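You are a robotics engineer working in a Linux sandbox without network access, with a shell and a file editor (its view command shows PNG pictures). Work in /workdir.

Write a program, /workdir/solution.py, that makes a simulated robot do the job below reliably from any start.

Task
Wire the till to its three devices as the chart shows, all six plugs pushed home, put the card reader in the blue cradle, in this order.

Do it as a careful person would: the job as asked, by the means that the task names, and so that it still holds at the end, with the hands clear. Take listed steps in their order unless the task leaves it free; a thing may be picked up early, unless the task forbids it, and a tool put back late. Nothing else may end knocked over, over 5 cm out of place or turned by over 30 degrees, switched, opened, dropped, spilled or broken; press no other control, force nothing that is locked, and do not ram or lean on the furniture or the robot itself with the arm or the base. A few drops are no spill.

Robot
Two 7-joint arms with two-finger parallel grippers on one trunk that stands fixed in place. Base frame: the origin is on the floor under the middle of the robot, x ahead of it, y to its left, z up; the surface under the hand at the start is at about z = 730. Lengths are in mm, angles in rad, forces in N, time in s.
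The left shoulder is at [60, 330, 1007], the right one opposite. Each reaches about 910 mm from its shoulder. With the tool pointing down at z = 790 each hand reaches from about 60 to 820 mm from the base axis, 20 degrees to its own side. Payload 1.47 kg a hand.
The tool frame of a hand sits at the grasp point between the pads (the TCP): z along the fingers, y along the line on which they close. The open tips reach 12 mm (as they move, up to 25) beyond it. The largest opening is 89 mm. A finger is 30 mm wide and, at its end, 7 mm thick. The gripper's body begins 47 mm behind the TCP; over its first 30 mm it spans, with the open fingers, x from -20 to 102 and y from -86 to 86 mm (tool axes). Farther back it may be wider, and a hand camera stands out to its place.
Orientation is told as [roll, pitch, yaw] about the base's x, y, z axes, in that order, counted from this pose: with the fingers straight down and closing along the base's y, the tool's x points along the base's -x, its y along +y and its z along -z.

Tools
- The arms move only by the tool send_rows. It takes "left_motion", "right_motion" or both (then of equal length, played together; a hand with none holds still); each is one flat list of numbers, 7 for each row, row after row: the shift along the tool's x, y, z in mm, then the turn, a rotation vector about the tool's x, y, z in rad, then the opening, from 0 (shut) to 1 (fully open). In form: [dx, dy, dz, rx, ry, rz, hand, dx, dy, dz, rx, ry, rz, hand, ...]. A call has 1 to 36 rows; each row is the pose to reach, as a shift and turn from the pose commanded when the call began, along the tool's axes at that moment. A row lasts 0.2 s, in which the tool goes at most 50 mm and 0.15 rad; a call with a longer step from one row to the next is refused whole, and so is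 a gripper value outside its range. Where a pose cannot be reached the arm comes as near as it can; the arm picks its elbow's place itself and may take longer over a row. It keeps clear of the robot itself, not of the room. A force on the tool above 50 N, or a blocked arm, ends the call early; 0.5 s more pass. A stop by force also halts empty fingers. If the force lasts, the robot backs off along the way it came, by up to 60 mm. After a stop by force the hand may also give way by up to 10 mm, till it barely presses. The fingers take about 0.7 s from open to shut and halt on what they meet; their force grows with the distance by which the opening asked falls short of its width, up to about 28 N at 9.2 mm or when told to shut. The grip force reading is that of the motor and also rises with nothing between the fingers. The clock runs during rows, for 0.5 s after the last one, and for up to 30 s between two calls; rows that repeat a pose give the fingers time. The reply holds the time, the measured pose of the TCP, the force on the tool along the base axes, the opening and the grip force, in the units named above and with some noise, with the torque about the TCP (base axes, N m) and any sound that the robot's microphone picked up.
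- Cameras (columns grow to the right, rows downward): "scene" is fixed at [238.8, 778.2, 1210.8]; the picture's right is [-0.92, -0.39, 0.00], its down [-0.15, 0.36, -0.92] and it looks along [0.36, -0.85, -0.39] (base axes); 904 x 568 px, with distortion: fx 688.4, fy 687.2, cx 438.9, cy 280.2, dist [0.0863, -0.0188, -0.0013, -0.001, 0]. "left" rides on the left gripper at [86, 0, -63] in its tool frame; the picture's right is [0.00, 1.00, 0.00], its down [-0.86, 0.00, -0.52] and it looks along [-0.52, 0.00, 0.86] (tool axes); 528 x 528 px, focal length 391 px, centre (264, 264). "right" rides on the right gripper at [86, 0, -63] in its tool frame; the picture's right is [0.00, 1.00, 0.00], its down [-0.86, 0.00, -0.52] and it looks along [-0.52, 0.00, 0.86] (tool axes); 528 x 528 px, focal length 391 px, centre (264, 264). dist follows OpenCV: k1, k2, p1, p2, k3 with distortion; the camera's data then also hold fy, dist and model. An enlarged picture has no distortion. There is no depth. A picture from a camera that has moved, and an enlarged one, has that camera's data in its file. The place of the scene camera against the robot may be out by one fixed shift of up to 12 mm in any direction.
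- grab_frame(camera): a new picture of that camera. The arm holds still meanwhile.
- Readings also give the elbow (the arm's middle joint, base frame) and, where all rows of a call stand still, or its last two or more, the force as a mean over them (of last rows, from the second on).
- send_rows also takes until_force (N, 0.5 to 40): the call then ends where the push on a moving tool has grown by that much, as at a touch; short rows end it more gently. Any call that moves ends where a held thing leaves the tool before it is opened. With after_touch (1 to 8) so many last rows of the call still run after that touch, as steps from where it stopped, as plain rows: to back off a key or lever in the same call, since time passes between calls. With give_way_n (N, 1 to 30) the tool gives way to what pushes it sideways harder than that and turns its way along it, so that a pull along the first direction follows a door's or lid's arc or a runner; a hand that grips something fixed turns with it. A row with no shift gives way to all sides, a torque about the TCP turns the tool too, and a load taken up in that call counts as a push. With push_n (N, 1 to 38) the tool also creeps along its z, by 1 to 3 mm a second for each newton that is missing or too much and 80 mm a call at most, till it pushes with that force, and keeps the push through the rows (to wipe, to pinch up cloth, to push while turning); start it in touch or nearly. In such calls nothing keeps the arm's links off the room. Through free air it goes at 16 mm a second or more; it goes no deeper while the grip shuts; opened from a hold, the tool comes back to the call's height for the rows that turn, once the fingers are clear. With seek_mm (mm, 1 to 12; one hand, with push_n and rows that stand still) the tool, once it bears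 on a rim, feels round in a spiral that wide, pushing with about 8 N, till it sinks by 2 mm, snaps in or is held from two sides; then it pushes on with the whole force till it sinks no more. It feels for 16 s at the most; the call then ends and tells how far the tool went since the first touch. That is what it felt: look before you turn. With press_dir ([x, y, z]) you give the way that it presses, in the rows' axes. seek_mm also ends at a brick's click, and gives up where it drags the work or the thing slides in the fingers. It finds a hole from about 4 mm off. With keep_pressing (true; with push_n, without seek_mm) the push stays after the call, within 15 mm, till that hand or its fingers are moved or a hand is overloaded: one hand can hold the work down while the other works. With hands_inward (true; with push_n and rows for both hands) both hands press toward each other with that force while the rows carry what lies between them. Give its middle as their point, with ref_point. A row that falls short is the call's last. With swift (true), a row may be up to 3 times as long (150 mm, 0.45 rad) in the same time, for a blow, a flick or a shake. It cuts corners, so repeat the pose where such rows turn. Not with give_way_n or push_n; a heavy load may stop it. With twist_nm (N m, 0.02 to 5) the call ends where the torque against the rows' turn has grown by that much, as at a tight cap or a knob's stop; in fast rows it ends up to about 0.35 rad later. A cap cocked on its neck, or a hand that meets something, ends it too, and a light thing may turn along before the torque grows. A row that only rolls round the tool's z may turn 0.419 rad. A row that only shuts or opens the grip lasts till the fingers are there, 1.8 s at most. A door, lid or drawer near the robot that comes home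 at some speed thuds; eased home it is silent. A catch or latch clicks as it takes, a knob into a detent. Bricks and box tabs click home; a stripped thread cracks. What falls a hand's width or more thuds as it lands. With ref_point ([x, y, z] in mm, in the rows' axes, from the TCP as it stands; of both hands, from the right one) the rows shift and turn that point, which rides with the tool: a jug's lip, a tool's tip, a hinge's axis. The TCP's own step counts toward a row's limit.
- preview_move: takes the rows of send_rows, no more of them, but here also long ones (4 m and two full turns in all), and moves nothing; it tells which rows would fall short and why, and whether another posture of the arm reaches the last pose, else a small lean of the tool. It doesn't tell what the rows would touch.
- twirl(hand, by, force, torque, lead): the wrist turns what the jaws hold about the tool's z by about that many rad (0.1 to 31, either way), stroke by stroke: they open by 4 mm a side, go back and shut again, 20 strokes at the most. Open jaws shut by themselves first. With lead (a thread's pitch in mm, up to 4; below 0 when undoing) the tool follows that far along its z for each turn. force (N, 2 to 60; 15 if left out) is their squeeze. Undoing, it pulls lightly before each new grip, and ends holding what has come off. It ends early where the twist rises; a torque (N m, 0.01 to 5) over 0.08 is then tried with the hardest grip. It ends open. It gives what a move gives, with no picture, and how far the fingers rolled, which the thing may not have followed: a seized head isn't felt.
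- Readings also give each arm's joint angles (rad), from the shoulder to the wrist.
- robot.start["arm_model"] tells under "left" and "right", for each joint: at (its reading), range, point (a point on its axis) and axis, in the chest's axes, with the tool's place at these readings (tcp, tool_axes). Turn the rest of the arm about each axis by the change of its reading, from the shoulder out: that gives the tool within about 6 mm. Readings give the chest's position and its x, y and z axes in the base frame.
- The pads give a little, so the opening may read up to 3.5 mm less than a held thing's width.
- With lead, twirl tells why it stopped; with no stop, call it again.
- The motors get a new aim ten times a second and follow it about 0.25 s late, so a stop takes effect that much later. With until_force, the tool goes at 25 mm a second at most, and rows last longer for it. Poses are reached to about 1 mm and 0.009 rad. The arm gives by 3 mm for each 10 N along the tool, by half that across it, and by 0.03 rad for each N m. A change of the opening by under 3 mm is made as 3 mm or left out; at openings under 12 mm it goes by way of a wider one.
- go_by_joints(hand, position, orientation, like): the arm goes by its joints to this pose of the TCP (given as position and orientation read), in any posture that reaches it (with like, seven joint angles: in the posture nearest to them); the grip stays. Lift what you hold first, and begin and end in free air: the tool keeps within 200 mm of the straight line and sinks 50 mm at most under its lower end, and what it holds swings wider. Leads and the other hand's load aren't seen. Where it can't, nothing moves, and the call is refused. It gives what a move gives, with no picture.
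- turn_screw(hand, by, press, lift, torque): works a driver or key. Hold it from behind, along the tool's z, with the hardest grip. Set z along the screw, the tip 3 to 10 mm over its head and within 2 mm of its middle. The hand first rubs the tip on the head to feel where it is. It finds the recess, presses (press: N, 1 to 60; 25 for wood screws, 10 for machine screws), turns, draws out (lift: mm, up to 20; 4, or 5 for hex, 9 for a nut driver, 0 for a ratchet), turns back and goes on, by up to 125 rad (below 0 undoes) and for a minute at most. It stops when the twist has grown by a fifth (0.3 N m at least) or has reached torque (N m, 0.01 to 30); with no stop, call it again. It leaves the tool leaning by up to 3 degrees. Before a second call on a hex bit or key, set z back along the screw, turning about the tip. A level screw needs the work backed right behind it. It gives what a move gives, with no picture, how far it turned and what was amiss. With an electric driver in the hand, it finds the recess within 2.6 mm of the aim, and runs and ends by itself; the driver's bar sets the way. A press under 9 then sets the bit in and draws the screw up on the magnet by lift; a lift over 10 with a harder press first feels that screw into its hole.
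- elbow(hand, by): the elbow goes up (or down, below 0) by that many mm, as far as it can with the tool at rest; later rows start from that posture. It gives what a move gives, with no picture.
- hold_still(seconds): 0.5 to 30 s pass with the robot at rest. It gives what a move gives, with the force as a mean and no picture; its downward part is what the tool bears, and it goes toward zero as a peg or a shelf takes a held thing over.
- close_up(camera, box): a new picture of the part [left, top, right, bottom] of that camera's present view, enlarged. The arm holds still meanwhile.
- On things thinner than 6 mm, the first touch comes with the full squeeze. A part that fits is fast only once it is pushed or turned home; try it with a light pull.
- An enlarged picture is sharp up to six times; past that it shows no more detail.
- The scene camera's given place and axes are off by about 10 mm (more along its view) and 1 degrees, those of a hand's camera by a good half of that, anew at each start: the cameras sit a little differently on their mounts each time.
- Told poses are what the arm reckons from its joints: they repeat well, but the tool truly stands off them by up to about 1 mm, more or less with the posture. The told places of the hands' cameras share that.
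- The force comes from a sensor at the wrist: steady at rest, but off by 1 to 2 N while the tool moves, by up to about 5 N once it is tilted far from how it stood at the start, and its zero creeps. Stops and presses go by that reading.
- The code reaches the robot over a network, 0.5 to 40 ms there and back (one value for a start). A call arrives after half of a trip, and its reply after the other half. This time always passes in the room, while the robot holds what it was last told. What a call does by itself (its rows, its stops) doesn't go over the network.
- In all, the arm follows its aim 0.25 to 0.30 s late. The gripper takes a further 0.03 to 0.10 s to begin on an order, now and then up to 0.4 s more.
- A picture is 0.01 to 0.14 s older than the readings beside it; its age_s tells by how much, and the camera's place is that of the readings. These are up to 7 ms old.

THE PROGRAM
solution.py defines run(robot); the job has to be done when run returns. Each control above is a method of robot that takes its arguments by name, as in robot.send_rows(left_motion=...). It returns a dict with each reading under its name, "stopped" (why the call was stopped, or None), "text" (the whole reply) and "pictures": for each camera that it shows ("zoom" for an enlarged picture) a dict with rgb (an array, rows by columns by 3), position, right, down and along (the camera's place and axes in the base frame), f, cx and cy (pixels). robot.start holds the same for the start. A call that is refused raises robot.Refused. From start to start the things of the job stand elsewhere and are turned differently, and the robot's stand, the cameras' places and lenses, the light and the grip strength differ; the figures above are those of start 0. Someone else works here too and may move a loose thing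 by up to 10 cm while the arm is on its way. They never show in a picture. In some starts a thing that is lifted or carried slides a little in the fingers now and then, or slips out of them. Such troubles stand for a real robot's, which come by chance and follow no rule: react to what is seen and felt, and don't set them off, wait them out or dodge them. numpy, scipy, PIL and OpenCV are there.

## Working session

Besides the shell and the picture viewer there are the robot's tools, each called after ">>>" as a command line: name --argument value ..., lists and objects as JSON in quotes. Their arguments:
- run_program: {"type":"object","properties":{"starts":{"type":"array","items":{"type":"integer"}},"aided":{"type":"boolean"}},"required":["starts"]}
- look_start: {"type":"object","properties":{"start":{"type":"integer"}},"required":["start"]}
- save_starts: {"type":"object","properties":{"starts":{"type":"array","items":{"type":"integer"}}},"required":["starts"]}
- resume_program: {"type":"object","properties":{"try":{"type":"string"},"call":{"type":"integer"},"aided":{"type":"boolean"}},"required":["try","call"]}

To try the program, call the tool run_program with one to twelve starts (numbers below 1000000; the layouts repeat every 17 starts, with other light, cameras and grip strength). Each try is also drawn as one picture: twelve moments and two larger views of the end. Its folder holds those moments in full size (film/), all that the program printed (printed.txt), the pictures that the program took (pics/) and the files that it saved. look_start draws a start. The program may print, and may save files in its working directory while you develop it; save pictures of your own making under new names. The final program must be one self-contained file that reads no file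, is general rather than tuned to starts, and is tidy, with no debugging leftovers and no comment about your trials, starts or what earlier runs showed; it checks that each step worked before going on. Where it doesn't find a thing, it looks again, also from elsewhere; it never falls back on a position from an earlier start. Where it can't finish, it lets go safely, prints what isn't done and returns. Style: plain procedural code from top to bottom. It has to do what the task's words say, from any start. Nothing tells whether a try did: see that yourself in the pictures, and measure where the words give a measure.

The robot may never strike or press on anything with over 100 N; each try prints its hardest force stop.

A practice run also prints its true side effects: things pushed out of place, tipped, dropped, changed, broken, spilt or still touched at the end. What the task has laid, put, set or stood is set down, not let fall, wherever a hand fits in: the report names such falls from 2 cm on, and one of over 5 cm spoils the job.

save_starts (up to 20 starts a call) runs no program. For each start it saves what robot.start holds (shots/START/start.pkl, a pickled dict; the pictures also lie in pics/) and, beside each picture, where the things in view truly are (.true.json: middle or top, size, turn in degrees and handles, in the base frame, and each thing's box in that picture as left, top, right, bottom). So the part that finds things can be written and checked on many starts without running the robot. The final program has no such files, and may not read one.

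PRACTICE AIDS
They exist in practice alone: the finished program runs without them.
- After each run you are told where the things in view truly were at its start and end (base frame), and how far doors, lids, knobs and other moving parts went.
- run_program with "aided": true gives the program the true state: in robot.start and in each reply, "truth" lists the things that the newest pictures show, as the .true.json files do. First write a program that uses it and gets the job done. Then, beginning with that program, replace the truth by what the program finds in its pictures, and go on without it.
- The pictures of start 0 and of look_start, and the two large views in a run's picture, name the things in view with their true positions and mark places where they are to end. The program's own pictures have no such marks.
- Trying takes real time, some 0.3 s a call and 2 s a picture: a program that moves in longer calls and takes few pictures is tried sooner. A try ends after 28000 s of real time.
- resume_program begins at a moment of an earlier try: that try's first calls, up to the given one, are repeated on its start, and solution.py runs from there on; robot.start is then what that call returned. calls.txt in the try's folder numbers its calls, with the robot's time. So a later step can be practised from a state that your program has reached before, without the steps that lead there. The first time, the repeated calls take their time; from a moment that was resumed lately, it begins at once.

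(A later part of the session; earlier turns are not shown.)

```bash
cd /workdir && cat src/f_scene.py src/h_do.py
```

```text
# ---------------------------------------------------------------- what lies where

def fixed_boxes(extents):
    extents = np.array(extents, float)
    return [((state["origin"] + (low + high) / 2, np.eye(3)), (high - low) / 2) for low, high in zip(extents[:, ::2], extents[:, 1::2])]


def plug_box(colour, pose):
    half = np.array([PLUG_LENGTH + SLEEVE_LENGTH + LEADS[colour]["tip"], LEADS[colour]["width"], PLUG_HEIGHT]) / 2
    return shifted(pose, pose[1][:, 0] * (LEADS[colour]["tip"] - SLEEVE_LENGTH) / 2), half


def seated_pose(socket):
    return state["sockets"][socket] - PLUG_LENGTH / 2 * X, np.eye(3)


def pocket_middle():
    return state["sockets"]["red", "cradle"] + POCKET + READER_SIZE[2] / 2 * Z


def loose_boxes(scene, but=None):
    things = scene["plugs"] + ([scene["reader"]] if scene["reader"] else [])
    return [thing["box"] for thing in things if thing is not but]


def obstacles(scene, but=None):
    seated = [plug_box(socket[0], seated_pose(socket)) for socket in state["seated"] if socket != (but or {}).get("socket")]
    return fixed_boxes(DEVICE_BOXES + BORDER_BOXES) + seated + loose_boxes(scene, but)


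def distance_to(points, boxes):
    return min([box_distance((points - pose[0]) @ pose[1], half).min() for pose, half in boxes] + [1000.0])


def patch(pose, along, across, step=2.0):
    """Points of a rectangle in a thing's own level plane."""
    xs, ys = (np.linspace(*ends, int(abs(ends[1] - ends[0]) / step) + 2) for ends in (along, across))
    return pose[0] + np.stack(np.meshgrid(xs, ys, 0.0), axis=-1).reshape(-1, 3) @ pose[1].T


def map_cells(points):
    return np.round((points[..., :2] - state["origin"][:2] - FREE_STRETCH[0]) / MAP_STEP).astype(int)


def on_map(layer, points):
    cells = map_cells(points)
    inside = np.all((cells >= 0) & (cells < layer.shape), axis=-1)
    cells = np.clip(cells, 0, np.array(layer.shape) - 1)
    return layer[cells[..., 0], cells[..., 1]] * inside


def rear(pose):
    return pose[0] - (PLUG_LENGTH / 2 + SLEEVE_LENGTH) * pose[1][:, 0]


def free_sockets(colour):
    return [socket for socket in SOCKETS if socket[0] == colour and socket not in state["seated"]]


def not_home():
    return [socket for socket in SOCKETS if socket not in state["seated"] or socket in state["ajar"]]


def top_view(y, back=170.0):
    """A picture from above the counter, at this place along the row."""
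    place = state["origin"] + [-back, y, 320.0]
    place[0] = min(place[0], 540.0)
    hand = state["busy"] if abs(place[1]) < 40 else "left" if place[1] > 0 else "right"
    travel(hand, (place, TOOL_DOWN))
    view = look(hand)
    if hand not in state["wood"]:
        bare = table_grid(place[:2] - [60, 150], place[:2] + [120, 150], 4.0, 0.0)
        state["wood"][hand] = np.median(sample(view["rgb"], pixels(view, bare)).reshape(-1, 3), axis=0)
    return view


def plug_in_socket(view, socket):
    """The pose of the plug that sticks in a socket, or None."""
    home = seated_pose(socket)
    pose, seen = fit_plug(view, socket[0], shifted(home, -X), np.diag([3.0, 1.0, 0.7, 0.03, 0.03, 0.03]))
    offset = pose[0] - home[0]
    print('  seated?', socket, offset.round(2), cv2.Rodrigues(pose[1])[0].ravel().round(3), seen) if seen else 0  #D
    return pose if seen > 0.45 and np.all(np.abs(offset) < [9, 4, 4]) and angle_between(pose[1], home[1]) < 0.25 else None


def note_socket(hand, socket):
    """Look closely at a socket, and note whether it holds a plug and whether that is home."""
    home = seated_pose(socket)[0]
    pose = plug_in_socket(look(hand, home, 80.0), socket)
    state["ajar"].pop(socket, None)
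    if pose is None:
        state["seated"].discard(socket)
        state["snapped"].discard(socket)
    else:
        state["seated"].add(socket)
        if pose[0][0] < home[0] - 4:
            state["snapped"].discard(socket)
        if socket not in state["snapped"]:
            state["ajar"][socket] = np.r_[pose[0][0], home[1:]], np.eye(3)
    return socket in state["seated"] and socket not in state["ajar"]


def inspect(sockets):
    for socket in sorted(sockets, key=lambda socket: SIDE[state["busy"]] * -SOCKET_ROW[socket]):
        home = seated_pose(socket)[0]
        hand = "left" if home[1] > 0 else "right"
        travel(hand, looking_at(home, 270, 0.9, 0.0))
        note_socket(hand, socket)


def trace_cable(ease, start, ends):
    """The way from a point to the farthest of `ends` that keeps best to the easy cells of the map, in steps of 1 mm."""
    toll, columns = 1 / ease.ravel(), ease.shape[1]
    steps = {1: 1.0, columns - 1: np.sqrt(2), columns: 1.0, columns + 1: np.sqrt(2)}
    graph = sparse.diags([(toll[:-step] + toll[step:]) * length for step, length in steps.items()], list(steps))
    first, lasts = (np.ravel_multi_index(map_cells(points).T, ease.shape, mode="clip") for points in (start, np.array(ends)))
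    tolls, before = sparse.csgraph.dijkstra(graph, directed=False, indices=first, return_predecessors=True)
    way = [lasts[tolls[lasts].argmax()]]
    while way[-1] != first:
        way.append(before[way[-1]])
    points = ndimage.gaussian_filter1d(np.c_[np.unravel_index(way[::-1], ease.shape)] * MAP_STEP, 1.5, axis=0, mode="nearest")
    run = np.r_[0, np.cumsum(np.linalg.norm(np.diff(points, axis=0), axis=1))]
    points = np.stack([np.interp(np.arange(0, run[-1] + 1, 1.0), run, axis) for axis in points.T], axis=1)
    return state["origin"] + np.c_[points + FREE_STRETCH[0], np.full(len(points), 2.0)]


def unseen_plug(colour, mate, cable, ease):
    """A stand-in for a plug that was not made out, where the cable from its mate goes out of sight; or None."""
    pieces = ndimage.label(ndimage.binary_dilation(cable, iterations=5))[0]
    piece = cable & (pieces == on_map(pieces, rear(mate)))
    if piece.sum() < 100:
        return None
    course = trace_cable(ease, rear(mate), table_grid(*(state["origin"][:2] + FREE_STRETCH), MAP_STEP, 0.0)[piece])
    if len(course) < 80:
        return None
    pose = np.r_[course[-1, :2], state["table"] + PLUG_HEIGHT / 2], turned(heading(course[-1] - course[-40]))
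    return {"colour": colour, "pose": pose, "box": plug_box(colour, pose), "view": None, "score": 0.0}


def read_things(views, covers):
    """The reader and the loose plugs, each plug from the picture that shows it best."""
    low, high = state["origin"][:2] + FREE_STRETCH
    sightings = [(pose, abs(pose[0][1] - view["told"][0][1])) for view in views if (pose := find_reader(view))]
    pose = min(sightings, key=lambda sighting: sighting[1], default=[None])[0]
    if not_home() or (pose and np.linalg.norm(pose[0] - pocket_middle()) > 25):
        state["stowed"] = False
    scene = {"plugs": [], "reader": pose and {"pose": pose, "box": (pose, READER_SIZE / 2)}}
    covers = covers + loose_boxes(scene)
    for colour in LEADS:
        found = [dict(plug, view=view) for view in views for plug in find_plugs(view, colour, low, high, covers)]
        kept = []
        for plug in sorted(found, key=lambda plug: abs(plug["pose"][0][1] - plug["view"]["told"][0][1]) / 1000 - plug["score"]):
            if len(kept) < len(free_sockets(colour)) and all(np.linalg.norm(plug["pose"][0] - other["pose"][0]) > 14 for other in kept):
                kept.append(dict(plug, box=plug_box(colour, plug["pose"])))
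        scene["plugs"] += kept
    scene["missing"] = len(scene["plugs"]) + len(state["seated"]) < len(SOCKETS)
    return scene


def read_lead(scene, colour, shown, ease):
    """Give a lead's left plug the left socket, follow its cable and note what lies across it."""
    plugs = [plug for plug in scene["plugs"] if plug["colour"] == colour]
    ends = {socket: seated_pose(socket) for socket in state["seated"] if socket[0] == colour}
    known = list(ends.values()) + [plug["pose"] for plug in plugs]
    stand_in = unseen_plug(colour, known[0], shown[colour] > 0.5, ease) if len(known) == 1 else None
    if stand_in:
        plugs.append(stand_in)
        scene["plugs"].append(stand_in)
    for plug, socket in zip(sorted(plugs, key=lambda plug: -plug["pose"][0][1]), free_sockets(colour)):
        plug["socket"], plug["covered"], ends[socket] = socket, False, plug["pose"]
    scene["ends"] |= ends
    if len(ends) < 2:
        return
    left, right = (rear(ends[socket]) for socket in SOCKETS if socket in ends)
    course = scene["courses"][colour] = trace_cable(ease, left, [right])
    for other in set(LEADS) - {colour}:
        scene["covering"][colour, other] = np.sum(on_map(shown[other] - shown[colour], course).clip(0))
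        for plug in filter(lambda plug: plug["view"], plugs):
            axis = pixels(plug["view"], plug["pose"][0] + np.arange(-27, 21)[None, :, None] * plug["pose"][1][:, 0])
            if sample(tint(plug["view"], other)[1].astype(np.float32), axis).sum() > 2:
                plug["covered"] = True
                scene["covering"][colour, other] += 20


def read_scene(views):
    """The loose things, a map of the cables, each cable's course and which lies under which."""
    covers = obstacles({"plugs": [], "reader": None})
    scene = read_things(views, covers) | {"ends": {}, "courses": {}, "covering": {}}
    grid = table_grid(*(state["origin"][:2] + FREE_STRETCH), MAP_STEP, 2.0)
    nearest = np.argmin([np.abs(grid[..., 1] - view["told"][0][1]) + 1e4 * ~in_picture(view, pixels(view, grid)) for view in views], axis=0)

    def mapped(layer):
        return sum(layer(view) * (nearest == number) for number, view in enumerate(views))

    covered = mapped(lambda view: hidden(view, grid, covers + ([scene["reader"]["box"]] if scene["reader"] else []), 2.0)) > 0
    shown = {colour: mapped(lambda view: sample(tint(view, colour)[1].astype(np.float32), pixels(view, grid))) * ~covered for colour in LEADS}
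    coloured = sum(shown.values()) > 0.3
    scene["cables"] = coloured & (mapped(lambda view: hidden(view, grid, loose_boxes(scene), 2.0)) == 0)
    for colour in LEADS:
        ease = 0.03 + ndimage.gaussian_filter(shown[colour], 0.7) + 0.1 * (covered | coloured)
        ease[0] += 0.2
        read_lead(scene, colour, shown, ease)
    return scene


def survey():
    """Look the counter over from above, and from more places while something is missing."""
    places = [-330.0, -125.0, 260.0]
    views = [top_view(y) for y in (places if state["busy"] == "right" else places[::-1])]
    inspect([socket for socket in SOCKETS if (socket in state["seated"]) == (plug_in_socket(
        min(views, key=lambda view: abs(view["told"][0][1] - state["sockets"][socket][1])), socket) is None)])
    scene = read_scene(views)
    for place in ((-480.0, 150.0), (-280.0, 130.0), (-145.0, 130.0), (30.0, 200.0), (175.0, 130.0), (420.0, 170.0)):
        if scene["missing"] or not (scene["reader"] or state["stowed"]):
            views.append(top_view(*place))
            scene = read_scene(views)
    show_scene(scene, views)  #D
    return scene


# ---------------------------------------------------------------- handling

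def over_table(hand, opening):
    """Height of the fingertips' lowest corner over the table."""
    place, axes = tool_pose(hand)
    return (place + axes[:, 2] * finger_reach(opening))[2] - 15 * abs(axes[2, 0]) - state["table"]


def lower(hand, depth, force=3.0):
    """Go gently down by `depth` at most; tells whether something was touched."""
    goal = shifted(tool_pose(hand), -depth * Z)
    if depth > 14 and not move(hand, shifted(goal, 10 * Z), step=5.0, until_force=force + 1):
        return True
    move(hand, goal, step=1.5, until_force=force)
    return bool(state["reply"]["stopped"])


def let_go(hand, opening):
    """Open the fingers and draw them off the way they came."""
    set_fingers(hand, opening)
    move(hand, backed(tool_pose(hand), 20), step=5.0, until_force=8.0)
    move(hand, backed(tool_pose(hand), 50))
    state["load"] = None


def set_down(hand, opening):
    """Lower what the hand holds until it rests, and let go."""
    if grip_width(hand) > 2:
        lower(hand, max(over_table(hand, grip_width(hand)), 0) + 3)
    let_go(hand, opening)


def hover(grip):
    """Bring the hand over its grip with the fingers ready, and take a picture."""
    hand, above = grip["hand"], backed(grip["tool"], HOVER)
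    if not (travel(hand, above, grip["wrist"]) or move(hand, above)):
        return None
    return look(hand)


def reaimed(grip, pose):
    """The same grip on a thing that has been seen more exactly, leaning with it if there is room; or None."""
    along, height, lean, flip = grip["style"]
    for share in (1.0, 0.5, 0.0):
        tool = grip_pose(pose, grip["width"], along, height, lean - share * dip(pose) * (1 - 2 * flip), flip)
        print('  reaim', (tool[0] - grip['tool'][0]).round(1), round(angle_between(tool[1], grip['tool'][1]), 3), round(dip(pose), 2))  #D
        as_planned = np.linalg.norm(tool[0] - grip["tool"][0]) < 8 and angle_between(tool[1], grip["tool"][1]) < 0.15
        if as_planned or (clearance(way_in(tool), grip["opening"], grip["boxes"]) > 1
                          and path_strain(grip["hand"], [tool], grip["wrist"])[1] < MOST_STRAIN):
            return dict(grip, tool=tool)
    return None


def reach_down(grip):
    """Bring the open fingers down round a thing; a low grip takes its height from a touch of the table."""
    hand, height = grip["hand"], grip["style"][1]
    move(hand, backed(grip["tool"], HOVER - 25), opening=grip["opening"], rest=2)
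    move(hand, backed(grip["tool"], 35), step=20.0)
    if not move(hand, backed(grip["tool"], 7), step=5.0, until_force=4.0):
        return False
    if height > CABLE_HEIGHT:
        return move(hand, grip["tool"], step=2.0, until_force=4.0) or tool_pose(hand)[0][2] < grip["tool"][0][2] + 2.5
    move(hand, shifted(grip["tool"], 4 * Z), step=2.0, until_force=4.0)
    touched = lower(hand, over_table(hand, grip["opening"]) + 3.5)
    error = over_table(hand, grip["opening"])
    print('  touch', touched, round(error + state['table'], 1))  #D
    if touched and abs(state["table"] + error - state["origin"][2] - 0.5) < 3:
        state["table"] += error
    move(hand, shifted(tool_pose(hand), (height + 0.8) * Z))
    return error < 6


def see_loose_plug(view, plug):
    """A plug's pose from close by, or None. A twisted cable may hold its rear off the table."""
    colour, guess = plug["colour"], plug["pose"]
    trial = fit_plug(view, colour, guess, np.diag([4, 4, 0.5, 0.03, 0.2, 0.15]))[0]
    if dip(trial):
        guess = shifted(trial, along_sight(view, trial[0], guess[0][2] + 12 * abs(dip(trial))))
    pose, seen = fit_plug(view, colour, guess, np.diag([4, 4, 0.2, 0.03, 0.05, 0.15]))
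    check_truth(colour + ' plug', pose, seen)  #D
    if seen <= 0.4:
        return None
    return pose[0], plug["pose"][1] if plug["socket"] in state["ajar"] else turned(heading(pose[1][:, 0]), dip(pose))


def take_plug(plug, grip):
    """Pick a plug up by its sides; gives the grip as it turned out, or None."""
    view = hover(grip)
< truncated lines 309-349 >
..., keep it `back` from the devices and end over the goal."""
    start, limit = held_pose(grip), state["origin"][0] - back
    up = np.array([start[0][0], start[0][1], state["table"] + height])
    poses = [(up, start[1])]
    if up[0] > limit + 5:
        poses.append((np.r_[limit, up[1:]], start[1]))
    return poses + [(np.array([min(goal[0][0], limit), goal[0][1], up[2]]), goal[1])]


def see_in_hand(grip, colour, view):
    """Measure how the plug has slid or tipped between the fingers; tells whether it was seen."""
    tool, (place, axes) = tool_pose(grip["hand"]), grip["hold"]
    expected = compose(tool, (place * [1, 0, 1], axes))
    sight = unit((expected[0] - camera_pose(view)[0]) @ expected[1])
    spread = np.diag([0.0, 0.3, 0.0, 0.01, 0.2, 0.01])
    spread[:3, 0], spread[:3, 2] = 5.0 * np.cross(sight, Y), 0.2 * sight
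    pose, seen = fit_plug(view, colour, expected, spread, flanks=False)
    print('  in hand', (pose[0] - expected[0]).round(2), cv2.Rodrigues(expected[1].T @ pose[1])[0].ravel().round(3), seen)  #D
    if seen > 0.25:
        grip["hold"] = compose(inverse(tool), pose if angle_between(pose[1], expected[1]) > 0.045 else (pose[0], expected[1]))
    return seen > 0.25


def creep(hand, shift):
    """A small step on from the pose last commanded; gives the force on the tool afterwards."""
    row = [*(tool_pose(hand)[1].T @ shift).tolist(), 0.0, 0.0, 0.0, state["opening"][hand] / FULL_OPENING]
    return np.array(act("send_rows", **{hand + "_motion": row})[hand + "_ft_force"])


def press(grip, socket):
    """Step the plug ahead, giving way sideways, until it has snapped home or will go no farther.

    Tells whether it is in the hole at all, and not just bearing on the face beside it.
    """
    hand, home = grip["hand"], seated_pose(socket)[0]
    free, load, heard, touch = creep(hand, 0 * X), np.zeros(3), len(state["heard"]), np.inf
    for _ in range(40):
        load = creep(hand, np.r_[1.0, np.clip(0.12 * load[1:], -0.5, 0.5)]) - free
        depth = (held_pose(grip)[0] - home)[0]
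        touch = min(touch, depth) if -load[0] > 2 else np.inf if -load[0] < 1 else touch
        snapped = "snap" in state["heard"][heard:]
        entered = snapped or socket in state["ajar"] or depth - touch > 2
        print('  press', (held_pose(grip)[0] - home).round(1), load.round(1), 'SNAP' * snapped, cv2.Rodrigues(held_pose(grip)[1])[0].ravel().round(3))  #D
        if -load[0] > (14 if snapped else PUSH_FORCE if entered else 11.5) or depth > 9 or not still_held(grip):
            break
    creep(hand, 0.16 * load[0] * X)
    if snapped:
        state["snapped"].add(socket)
    return entered


def line_up(grip, socket):
    """Hold the plug before its socket and measure both in one picture; tells whether the push can follow."""
    hand, colour = grip["hand"], socket[0]
    if not carry(grip, [shifted(seated_pose(socket), np.array([-LEADS[colour]["tip"] - 29, 0, -1.5]))], step=5.0):
        return False
    view = look(hand, held_pose(grip)[0] + 8 * X, 70.0)
    seen = see_in_hand(grip, colour, view)
    place = find_socket([view], colour, state["sockets"][socket], 1.5)
    show_in_hand(view, grip, colour, place)  #D
    if place is not None:
        print('  socket slid', (0.7 * along_sight(view, place, state["table"] + SOCKET_HEIGHT)).round(2))  #D
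        state["sockets"][socket] = place + 0.7 * along_sight(view, place, state["table"] + SOCKET_HEIGHT)
        state["origin"][0] += 0.4 * (state["sockets"][socket] - state["origin"])[0]
    return seen and clearance([holding(grip, seated_pose(socket))], grip["width"], fixed_boxes(DEVICE_BOXES)) > 2


def push_home(grip, socket):
    """Feel for the hole round where it was seen and push the plug in; tells whether it went in."""
    hand, tip, home = grip["hand"], LEADS[socket[0]]["tip"], seated_pose(socket)
    move(hand, holding(grip, shifted(home, -(tip + 12) * X)), step=4.0, until_force=CARRY_FORCE)
    for across, up in ((0, 0), (0, 0), (0, 1.8), (0, -1.8), (1.7, 0), (-1.7, 0), (0, 3.6), (0, -3.6)):
        for gap in (7.0, 5.0, 3.0):
            move(hand, holding(grip, shifted(home, np.array([-tip - gap, across, up]))), step=2.0)
        print('  try', socket, across, up)  #D
        if press(grip, socket):
            return True
        # The face tells how far ahead the plug really is; a picture's error lies along the line of sight.
        error = (held_pose(grip)[0] - home[0])[0] + tip - 1
        grip["hold"] = compose(inverse(tool_pose(hand)), shifted(held_pose(grip), np.clip(error, -6, 6) * np.array([-1, 0, 0.5])))
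        print('  face error', round(error, 1))  #D
        move(hand, shifted(tool_pose(hand), -7 * X), step=2.0, until_force=25.0)
        if not still_held(grip):
            break
    return False


def leave_in_socket(grip, socket):
    let_go(grip["hand"], grip["width"] + 16)
    return note_socket(grip["hand"], socket)


def insert_plug(plan):
    socket = plan["thing"]["socket"]
    grip = take_plug(plan["thing"], plan["grip"])
    if grip is None:
        return False
    if socket in state["ajar"]:
        press(grip, socket)
        if socket in state["snapped"]:
            return leave_in_socket(grip, socket)
        if not move(grip["hand"], holding(grip, shifted(seated_pose(socket), -40 * X)), step=2.0, until_force=25.0):
            return leave_in_socket(grip, socket)
        state["seated"].discard(socket)
        del state["ajar"][socket]
    if carry(grip, way_to(grip, shifted(seated_pose(socket), -60 * X), 48.0, 75.0)) and line_up(grip, socket) and push_home(grip, socket):
        return leave_in_socket(grip, socket)
    if still_held(grip) and held_pose(grip)[0][0] > state["origin"][0] - 100:
        carry(grip, [shifted(held_pose(grip), (state["origin"][0] - 110 - held_pose(grip)[0][0]) * X)])
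    set_down(grip["hand"], grip["opening"])
    return False


def shift_plug(plan):
    grip = take_plug(plan["thing"], plan["grip"])
    if grip is None:
        return False
    arrived = carry(grip, way_to(grip, plan["spot"], 42.0, 75.0))
    set_down(grip["hand"], grip["opening"])
    return arrived


def pull_plug(plan):
    grip, colour = plan["grip"], plan["thing"]["colour"]
    pose = compose(grip["tool"], grip["hold"])
    view = hover(grip)
    if view is None:
        return False
    points = patch(pose, (-12, 12), (-9, 9), 1.0)
    cable = points[sample(tint(view, colour)[1].astype(np.float32), pixels(view, points[None]))[0] > 0.5]
    grip = reaimed(grip, (cable.mean(axis=0), pose[1])) if len(cable) > 40 else None
    if grip is None:
        return False
    hand, drawn = grip["hand"], False
    if reach_down(grip):
        state["load"] = grip
        if 0.5 < set_fingers(hand, 0.0) < 6:
            start = shifted(tool_pose(hand), 4 * Z)
            drawn = move(hand, start) and move(hand, shifted(start, plan["spot"][0] - plan["thing"]["pose"][0]), step=5.0, until_force=CARRY_FORCE)
    let_go(hand, grip["opening"])
    return drawn


def see_reader_in_hand(grip):
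    """The reader's pose in the tool frame as a picture shows it, or None."""
    guesses = [nudged(held_pose(grip), np.array([slide, 0, drop, 0, pitch, 0])) for slide, drop, pitch in itertools.product(
        np.arange(-60.0, 61.0, 4.0), np.arange(-12.0, 7.0, 2.0), np.arange(-0.45, 0.46, 0.075))]
    pose = fit_reader(look(grip["hand"]), guesses, np.array([6, 1, 3, 0.02, 0.1, 0.02]))
    if pose: print('  reader in hand', (pose[0] - held_pose(grip)[0]).round(1), cv2.Rodrigues(held_pose(grip)[1].T @ pose[1])[0].ravel().round(3))  #D
    return pose and compose(inverse(tool_pose(grip["hand"])), pose)


def gripped_as_seen(grip):
    """Whether the reader just gripped lies where it was seen from above; a doubtful case passes at its second try."""
    seen = see_reader_in_hand(grip)
    miss = np.linalg.norm(seen[0] - grip["hold"][0]) if seen else 0.0
    if seen and miss < 7:
        grip["sight error"] = compose(inverse(seen), grip["hold"])
        return True
    return miss < 15 and setbacks(held_pose(grip)[0], grip["hand"]) > 0


def follow_slide(grip):
    """Take in how the reader has slid or tipped between the fingers since they shut on it."""
    seen = see_reader_in_hand(grip)
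    hold = seen and compose(seen, grip.get("sight error", (np.zeros(3), np.eye(3))))
    if hold and (np.linalg.norm(hold[0] - grip["hold"][0]) > 3 or angle_between(hold[1], grip["hold"][1]) > 0.04):
        grip["hold"] = hold


def see_lying_reader(view, reader):
    """The reader's pose from close by, or None if it has been moved."""
    guesses = [shifted(reader["pose"], np.array(shift)) for shift in itertools.product(np.arange(-6.0, 7.0, 2.0), repeat=3)]
    return fit_reader(view, guesses, np.array([4, 4, 3, 0.06, 0.06, 0.1]))


def take_reader(reader, grip):
    """Pick the reader up by its sides, if it still lies as it was seen; gives the grip as it turned out, or None."""
    view = hover(grip)
    pose = view and see_lying_reader(view, reader)
    if pose: check_truth('card reader', pose, 0)  #D
    grip = pose and reaimed(grip, pose)
    if grip is None:
        return None
    hand = grip["hand"]
    if reach_down(grip):
        state["load"] = grip
        set_fingers(hand, 0.0)
        grip["hold"] = compose(inverse(tool_pose(hand)), pose)
        if still_held(grip) and gripped_as_seen(grip):
            return grip
    let_go(hand, grip["opening"])
    return None


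def put_back(grip, pose):
    """Return the reader to where it was taken from, over the cables and plugs, and set it down."""
    if still_held(grip):
        height = max(held_pose(grip)[0][2] + 5 - state["table"], READER_SIZE[2] / 2 + 37)
        if carry(grip, way_to(grip, level(pose), height, 77.0)):
            carry(grip, [(np.r_[pose[0][:2], state["table"] + height], level(pose)[1])])
    set_down(grip["hand"], grip["opening"])


def shift_reader(plan):
    grip = take_reader(plan["thing"], plan["grip"])
    if grip is None:
        return False
    rise = max(plan["thing"]["pose"][0][2] - plan["spot"][0][2], 0.0) + 20
    arrived = carry(grip, way_to(grip, plan["spot"], READER_SIZE[2] / 2 + rise, 75.0) + [shifted(plan["spot"], 20 * Z)])
    set_down(grip["hand"], grip["opening"])
    return arrived


def drag_reader(plan):
    grip, view = plan["grip"], hover(plan["grip"])
    if not (view and see_lying_reader(view, plan["thing"])):
        return False
    hand, draw = grip["hand"], plan["spot"][0] - plan["thing"]["pose"][0]
    move(hand, backed(grip["tool"], HOVER - 25), opening=0.0, rest=4)
    move(hand, backed(grip["tool"], 10), step=5.0, until_force=4.0)
    drawn = lower(hand, 16.0) and move(hand, shifted(tool_pose(hand), draw), step=4.0, push_n=6.0)
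    move(hand, backed(tool_pose(hand), 50))
    return drawn


def lies_in_cradle(hand):
    """Whether the reader is seen lying flat on the floor of the cradle's pocket."""
    travel(hand, looking_at(pocket_middle() + 14 * Z, 250, 0.8, 0.0))
    pose = find_reader(look(hand))
    if pose is None:
        return False
    offset = pose[0] - pocket_middle()
    print('  in cradle?', offset.round(1), pose[1][:, 2].round(3))  #D
    return bool(np.all(np.abs(offset) < [10, 7, 4]) and pose[1][2, 2] > np.cos(0.07))


def lay_in_pocket(grip, pocket):
    """Lower the reader from over the pocket, lined up anew if it bears on the rim; tells whether it got down."""
    for _ in range(3):
        follow_slide(grip)
        if not carry(grip, [shifted(pocket, 23 * Z)]):
            break
        lower(grip["hand"], 27.0)
        print('  lowered', (held_pose(grip)[0] - pocket[0]).round(1))  #D
        if held_pose(grip)[0][2] < pocket[0][2] + 4.5:
            return True
        carry(grip, [shifted(pocket, 27 * Z)])
    return False


def cradle_reader(plan):
    grip = take_reader(plan["thing"], plan["grip"])
    if grip is None:
        return False
    start, pocket = held_pose(grip), pocket_pose(grip)
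    over = shifted(pocket, 27 * Z)
    if np.linalg.norm(start[0] - pocket[0]) < 50:
        arrived = carry(grip, [(np.r_[start[0][:2], max(over[0][2], start[0][2] + 5)], start[1]), over])
    else:
        before = shifted(over, -165 * X)
        arrived = carry(grip, way_to(grip, before, max(start[0][2] - state["table"] + 15, READER_SIZE[2] / 2 + 37), 77.0))
        if arrived:
            follow_slide(grip)
            arrived = carry(grip, [before, over])
    if arrived and lay_in_pocket(grip, pocket):
        let_go(grip["hand"], READER_SIZE[1] + 14)
        state["stowed"] = lies_in_cradle(grip["hand"])
    else:
        put_back(grip, start)
    return state["stowed"]


# ---------------------------------------------------------------- the job

def perform(plan):
    """Carry out a plan and remember a failure. If a plug was heard to come out, all are due for a look and a push."""
    print('DO', plan['do'].__name__, plan['thing'].get('colour', ''), plan['thing'].get('socket', ''), plan['grip']['hand'], np.round(plan['grip']['style'], 2), plan['thing']['pose'][0].round(), plan['spot'][0].round() if 'spot' in plan else '', 'call', state['calls'])  #D
    done = plan["do"](plan)
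    print('RESULT', done)  #D
    if not done:
        state["setbacks"].append((compose(plan["grip"]["tool"], plan["grip"]["hold"])[0], plan["grip"]["hand"]))
    if "spot" in plan:
        state["shifts"].append(plan["thing"].get("socket"))
    if "pop" in state["heard"]:
        inspect(state["seated"])
        state["ajar"] = {socket: seated_pose(socket) for socket in state["seated"]} | state["ajar"]
    state["heard"] = ""


def work():
    """Look, plan one step and do it, until a last look shows the job done or nothing more can be tried."""
    idle = 0
    for _ in range(45):
        scene = survey()
        if (state["stowed"] and not not_home()) or idle == 2:
            return
        plan = plan_wiring(scene) if not_home() else plan_stowing(scene)
        idle = 0 if plan else idle + 1
        if plan:
            perform(plan)


def run(robot):
    state.clear()
    state.update(robot=robot, reply=robot.start, opening=dict.fromkeys(SIDE, FULL_OPENING), table=730.0, busy="left",
                 camera_fix={}, lens={}, wood={}, seated=set(), snapped=set(), ajar={}, stowed=False, heard="",
                 setbacks=[], shifts=[], series=[], load=None)
    start_debug()  #D
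    try:
        if find_devices():
            work()
        else:
            print("Not done: the till's sockets were not found.")
    except robot.Refused as refusal:
        print("The robot refused a move:", refusal)
        if state["load"]:
            set_down(state["load"]["hand"], state["load"]["opening"])
    for hand in SIDE:
        rest(hand)
    for colour, device in not_home():
        print(f"Not done: the {colour} plug is not home in the {device}.")
    if not state["stowed"]:
        print("Not done: the card reader is not in its cradle.")
    elif not not_home():
        print("The till is wired and the card reader lies in its cradle.")
```

```bash
cd /workdir && sed -n 461,540p runs/016_start99/log.txt | cut -c1-230; ls runs/016_start99 runs/016_start99/film
```

```text
SCENE 3 [('r', -183, -26, 9, 41, 1.95), ('y', 45, -150, 9, 22, 1.93)]
  saved d10_scene real 653
  series 5.14 Y2(-80,-150)~ Y2 R1 set()
  plan plan_pull ('yellow', 'scanner') [ -80. -150.    9.] right [0.  0.3 0.  0. ] 5.14 1.35
DO pull_plug yellow ('yellow', 'scanner') right [0.  0.3 0.  0. ] [749. -50. 738.] [624. -50. 738.] call 346
   442 r go_b [547.4, -98.2, 955.5] [0.0, -0.002, -0.249] F[0.0, -0.1, 0.3] w88.8 j3,7 -0.003,-2.447   
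   444 r send [601.8, -98.9, 846.4] [-0.002, 0.004, -0.26] F[0.2, -0.4, -0.1] w88.8 j3,7 0.0,-2.48   
  reaim [-0.  -1.4  0. ] 0.0 0.0
   447 r send [601.9, -99.7, 819.2] [0.007, -0.002, -0.249] F[0.1, -0.4, 0.1] w23.7 j3,7 0.007,-2.491   
   448 r send [602.8, -100.3, 790.1] [-0.005, -0.002, -0.251] F[0.4, -0.2, -0.2] w23.7 j3,7 -0.03,-2.498   
   450 r send [601.9, -99.7, 762.7] [-0.002, 0.003, -0.251] F[0.4, -0.4, 0.3] w23.7 j3,7 -0.017,-2.501 {'until_force': 4.0}  
   451 r send [602.6, -99.6, 759.9] [0.005, -0.002, -0.258] F[0.5, -0.3, 0.8] w23.7 j3,7 -0.017,-2.496 {'until_force': 4.0}  
   452 r send [602.6, -99.8, 758.8] [0.002, 0.0, -0.255] F[0.4, -0.6, 1.5] w23.7 j3,7 -0.017,-2.498 {'until_force': 3.0} stopped in row 4 (right hand): the force on the tool changed by as much as was asked; the commanded pose now 
  touch True 734.0
   453 r send [602.7, -100.3, 759.2] [0.002, 0.0, -0.255] F[0.9, -0.4, 1.1] w23.7 j3,7 -0.016,-2.498   
   454 r send [602.7, -100.2, 759.2] [0.002, 0.0, -0.253] F[0.3, -0.4, 0.4] w0.0 j3,7 -0.016,-2.498   
   455 r send [602.7, -100.2, 759.2] [0.002, 0.0, -0.253] F[0.3, -0.4, 0.5] w23.9 j3,7 -0.016,-2.498   
   457 r send [602.4, -100.2, 779.0] [0.002, 0.0, -0.253] F[0.4, -0.5, -0.1] w23.9 j3,7 -0.012,-2.496 {'until_force': 8.0}  
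   458 r send [601.2, -100.5, 828.8] [0.002, 0.0, -0.253] F[0.2, -0.5, -0.1] w23.9 j3,7 -0.003,-2.491   
RESULT False
   459 r send [537.9, -99.9, 956.0] [0.003, -0.002, -0.255] F[-0.3, -0.7, -0.2] w88.8 j3,7 0.03,-2.433   
   461 r go_b [533.0, -229.7, 1049.2] [0.003, 0.002, 0.003] F[0.2, -0.2, 0.0] w88.8 j3,7 -0.049,-2.939   
   463 r send [534.2, -231.3, 1049.1] [-0.003, -0.003, -0.005] F[-0.1, 0.0, 0.0] w88.8 j3,7 -0.049,-2.927   
   466 r go_b [533.8, -27.4, 1049.0] [0.0, -0.003, 0.0] F[0.1, -0.4, 0.3] w88.8 j3,7 0.037,-2.566   
   467 r send [533.7, -25.8, 1048.9] [0.0, 0.003, 0.0] F[0.0, -0.6, -0.4] w88.8 j3,7 0.038,-2.564   
   471 r go_b [321.6, -519.6, 1060.1] [0.0, 0.0, -1.028] F[0.0, -0.2, 0.1] w88.8 j3,7 -0.182,-2.644   
   472 r send [317.9, -520.4, 1060.3] [0.002, 0.0, -1.028] F[0.2, -0.2, -0.2] w88.8 j3,7 -0.185,-2.648   
   475 l go_b [533.4, 359.6, 1049.1] [-0.002, 0.001, 0.003] F[-0.3, -0.4, 0.1] w88.8 j3,7 -1.438,-3.056   
   476 l send [533.4, 359.3, 1049.2] [-0.002, 0.002, -0.005] F[-0.1, -0.3, 0.0] w88.8 j3,7 -1.44,-3.04   
  seated? ('blue', 'printer') [ 1.59  0.18 -0.02] [0.016 0.001 0.008] 1.0
  seated? ('blue', 'till') [ 1.81  0.27 -0.14] [0.002 0.014 0.001] 0.95
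  seated? ('red', 'cradle') [ 0.64 -0.41 -0.01] [-0.025  0.001 -0.008] 0.95
  seated? ('yellow', 'till') [ 1.23 -0.21 -0.25] [0.04  0.011 0.017] 0.95
  reader [ 509.9 -302.6  741.5] 1.35 [0.02 0.02] 0.8 [0.02, 0.1, 0.02]
  covering {}
SCENE 3 [('r', -183, -27, 8, 43, 1.91), ('y', 44, -151, 9, 20, 1.94)]
  saved d11_scene real 696
  series 5.57 Y2(-66,-151)~ Y2 R1 set()
  plan plan_pull ('yellow', 'scanner') [ -66. -151.    9.] right [0.  0.3 0.  0. ] 5.57 1.6
DO pull_plug yellow ('yellow', 'scanner') right [0.  0.3 0.  0. ] [748. -52. 738.] [638. -52. 738.] call 375
   482 l go_b [319.9, 520.1, 1060.2] [-0.005, -0.002, 1.031] F[0.3, -0.4, 0.2] w88.3 j3,7 -0.183,-2.644   
   483 l send [320.1, 520.3, 1060.1] [0.007, 0.003, 1.032] F[0.3, -0.6, -0.1] w88.8 j3,7 -0.182,-2.641   
   485 r go_b [528.1, -95.6, 956.1] [-0.003, 0.002, -0.454] F[0.1, -0.4, -0.1] w88.8 j3,7 0.014,-2.22   
   487 r send [583.3, -91.5, 845.8] [0.0, -0.001, -0.452] F[0.0, -0.3, -0.2] w88.8 j3,7 0.016,-2.255   
  reaim [0.3 0.7 0. ] 0.0 0.0
   489 r send [583.0, -93.3, 820.0] [0.004, -0.002, -0.454] F[0.0, -0.2, -0.2] w23.7 j3,7 0.021,-2.257   
   490 r send [584.0, -93.2, 790.2] [0.002, 0.002, -0.454] F[0.2, -0.5, 0.0] w23.7 j3,7 -0.009,-2.271   
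   492 r send [582.8, -92.9, 762.7] [0.002, 0.002, -0.454] F[0.1, -0.3, -0.1] w23.7 j3,7 -0.003,-2.267 {'until_force': 4.0}  
   493 r send [583.5, -93.6, 759.0] [-0.004, -0.007, -0.454] F[0.2, -0.5, -0.2] w23.7 j3,7 -0.009,-2.258 {'until_force': 4.0}  
   495 r send [583.2, -93.5, 755.3] [-0.003, -0.005, -0.452] F[0.0, -0.4, 0.3] w23.7 j3,7 -0.007,-2.258 {'until_force': 3.0} stopped in row 5 (right hand): the force on the tool changed by as much as was asked; the commanded pose 
  touch True 730.5
   495 r send [583.2, -93.5, 756.3] [-0.004, -0.007, -0.452] F[0.2, -0.1, -0.1] w23.7 j3,7 -0.007,-2.258   
   497 r send [583.3, -93.5, 756.3] [-0.002, -0.007, -0.452] F[0.6, -0.3, 0.1] w2.8 j3,7 -0.007,-2.258   
   497 r send [583.4, -93.8, 760.5] [-0.002, -0.007, -0.452] F[0.0, -0.7, 0.0] w2.8 j3,7 -0.007,-2.258   
   502 r send [498.1, -91.5, 761.9] [0.0, -0.007, -0.454] F[2.1, 0.5, 0.4] w2.4 j3,7 0.023,-2.168 {'until_force': 5.5} stopped in row 20 (right hand): the force on the tool changed by as much as was asked; the commanded pose now  
   503 r send [497.9, -93.1, 760.7] [-0.002, -0.007, -0.454] F[0.5, -0.3, -0.1] w23.7 j3,7 0.021,-2.169   
   504 r send [497.9, -93.1, 780.2] [0.0, -0.009, -0.454] F[-0.1, -0.3, 0.0] w23.7 j3,7 0.026,-2.169 {'until_force': 8.0}  
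   506 r send [498.3, -92.9, 830.9] [0.0, -0.009, -0.454] F[0.8, 0.3, -0.7] w23.7 j3,7 0.037,-2.171   
RESULT False
   508 r send [437.0, -93.0, 954.6] [-0.002, -0.002, -0.452] F[0.6, -0.1, 0.3] w88.8 j3,7 0.08,-2.131   
   509 r go_b [533.8, -230.5, 1048.3] [-0.002, 0.0, -0.002] F[0.0, -0.4, -0.3] w88.8 j3,7 -0.099,-2.934   
   511 r send [533.2, -230.3, 1049.6] [0.0, 0.0, -0.002] F[0.4, -0.6, 0.1] w88.8 j3,7 -0.099,-2.934   
   514 r go_b [534.1, -27.2, 1049.0] [0.004, 0.002, 0.004] F[0.3, -0.3, 0.0] w88.8 j3,7 0.08,-2.564   
   516 r send [532.9, -23.7, 1049.3] [-0.003, -0.003, -0.005] F[0.0, -0.2, -0.2] w88.8 j3,7 0.082,-2.543   
   519 r go_b [320.7, -519.5, 1060.2] [0.0, -0.004, -1.031] F[0.0, -0.6, -0.2] w88.8 j3,7 -0.18,-2.641   
   521 r send [319.4, -520.6, 1060.3] [-0.002, 0.005, -1.03] F[0.4, -0.4, -0.1] w88.8 j3,7 -0.185,-2.646   
   524 l go_b [533.4, 359.8, 1049.1] [0.002, 0.0, -0.004] F[0.1, -0.5, 0.1] w88.8 j3,7 -1.421,-3.053   
   525 l send [533.6, 359.5, 1049.2] [0.001, 0.0, 0.007] F[0.1, -0.4, -0.3] w88.8 j3,7 -1.433,-3.028   
  seated? ('blue', 'printer') [ 1.55  0.16 -0.03] [0.015 0.005 0.01 ] 0.95
  seated? ('blue', 'till') [ 1.65  0.25 -0.17] [0.001 0.023 0.   ] 0.95
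  seated? ('red', 'cradle') [ 0.34 -0.59 -0.02] [-0.019  0.008 -0.009] 0.95
  seated? ('yellow', 'till') [-1.86 -3.53 -0.58] [0.027 0.016 0.11 ] 0.95
  reader [ 509.8 -302.8  741.5] 1.35 [0.02 0.01] 0.74 [0.02, 0.1, 0.02]
  covering {'r<y': 0.2}
SCENE 3 [('r', -182, -27, 8, 47, 1.94), ('y', -68, -175, 8, 20, 1.95)]
  saved d12_scene real 776
  series 1.3 Y2 R1 set()
  plan plan_insert ('yellow', 'scanner') [ -13. -345.   24.] right [-7.    1.2   0.17  0.  ] 1.3 0.66
DO insert_plug yellow ('yellow', 'scanner') right [-7.    1.2   0.17  0.  ] [636. -75. 737.]  call 408
   531 l go_b [320.3, 520.2, 1060.3] [-0.003, -0.002, 1.028] F[0.2, -0.3, -0.2] w88.8 j3,7 -0.183,-2.648   
runs/016_start99:
calls.txt
d01_scene.jpg
d01_scene.pkl
d02_hand.jpg
d02_hand.pkl
d03_scene.jpg
d03_scene.pkl
d04_scene.jpg
d04_scene.pkl
d05_hand.jpg
d05_hand.pkl
d06_scene.jpg
d06_scene.pkl
d07_hand.jpg
d07_hand.pkl
d08_scene.jpg
d08_scene.pkl
d09_hand.jpg
d09_hand.pkl
d10_scene.jpg
d10_scene.pkl
d11_scene.jpg
d11_scene.pkl
d12_scene.jpg
d12_scene.pkl
d13_hand.jpg
d13_hand.pkl
d14_scene.jpg
d14_scene.pkl
d15_hand.jpg
d15_hand.pkl
d16_scene.jpg
d16_scene.pkl
d17_scene.jpg
d17_scene.pkl
d18_scene.jpg
d18_scene.pkl
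film
film.png
log.txt
pics
printed.txt
solution.py

runs/016_start99/film:
00_0s.png
01_35s.png
02_60s.png
03_114s.png
04_150s.png
05_217s.png
06_271s.png
07_376s.png
08_466s.png
09_641s.png
10_753s.png
11_852s.png
```

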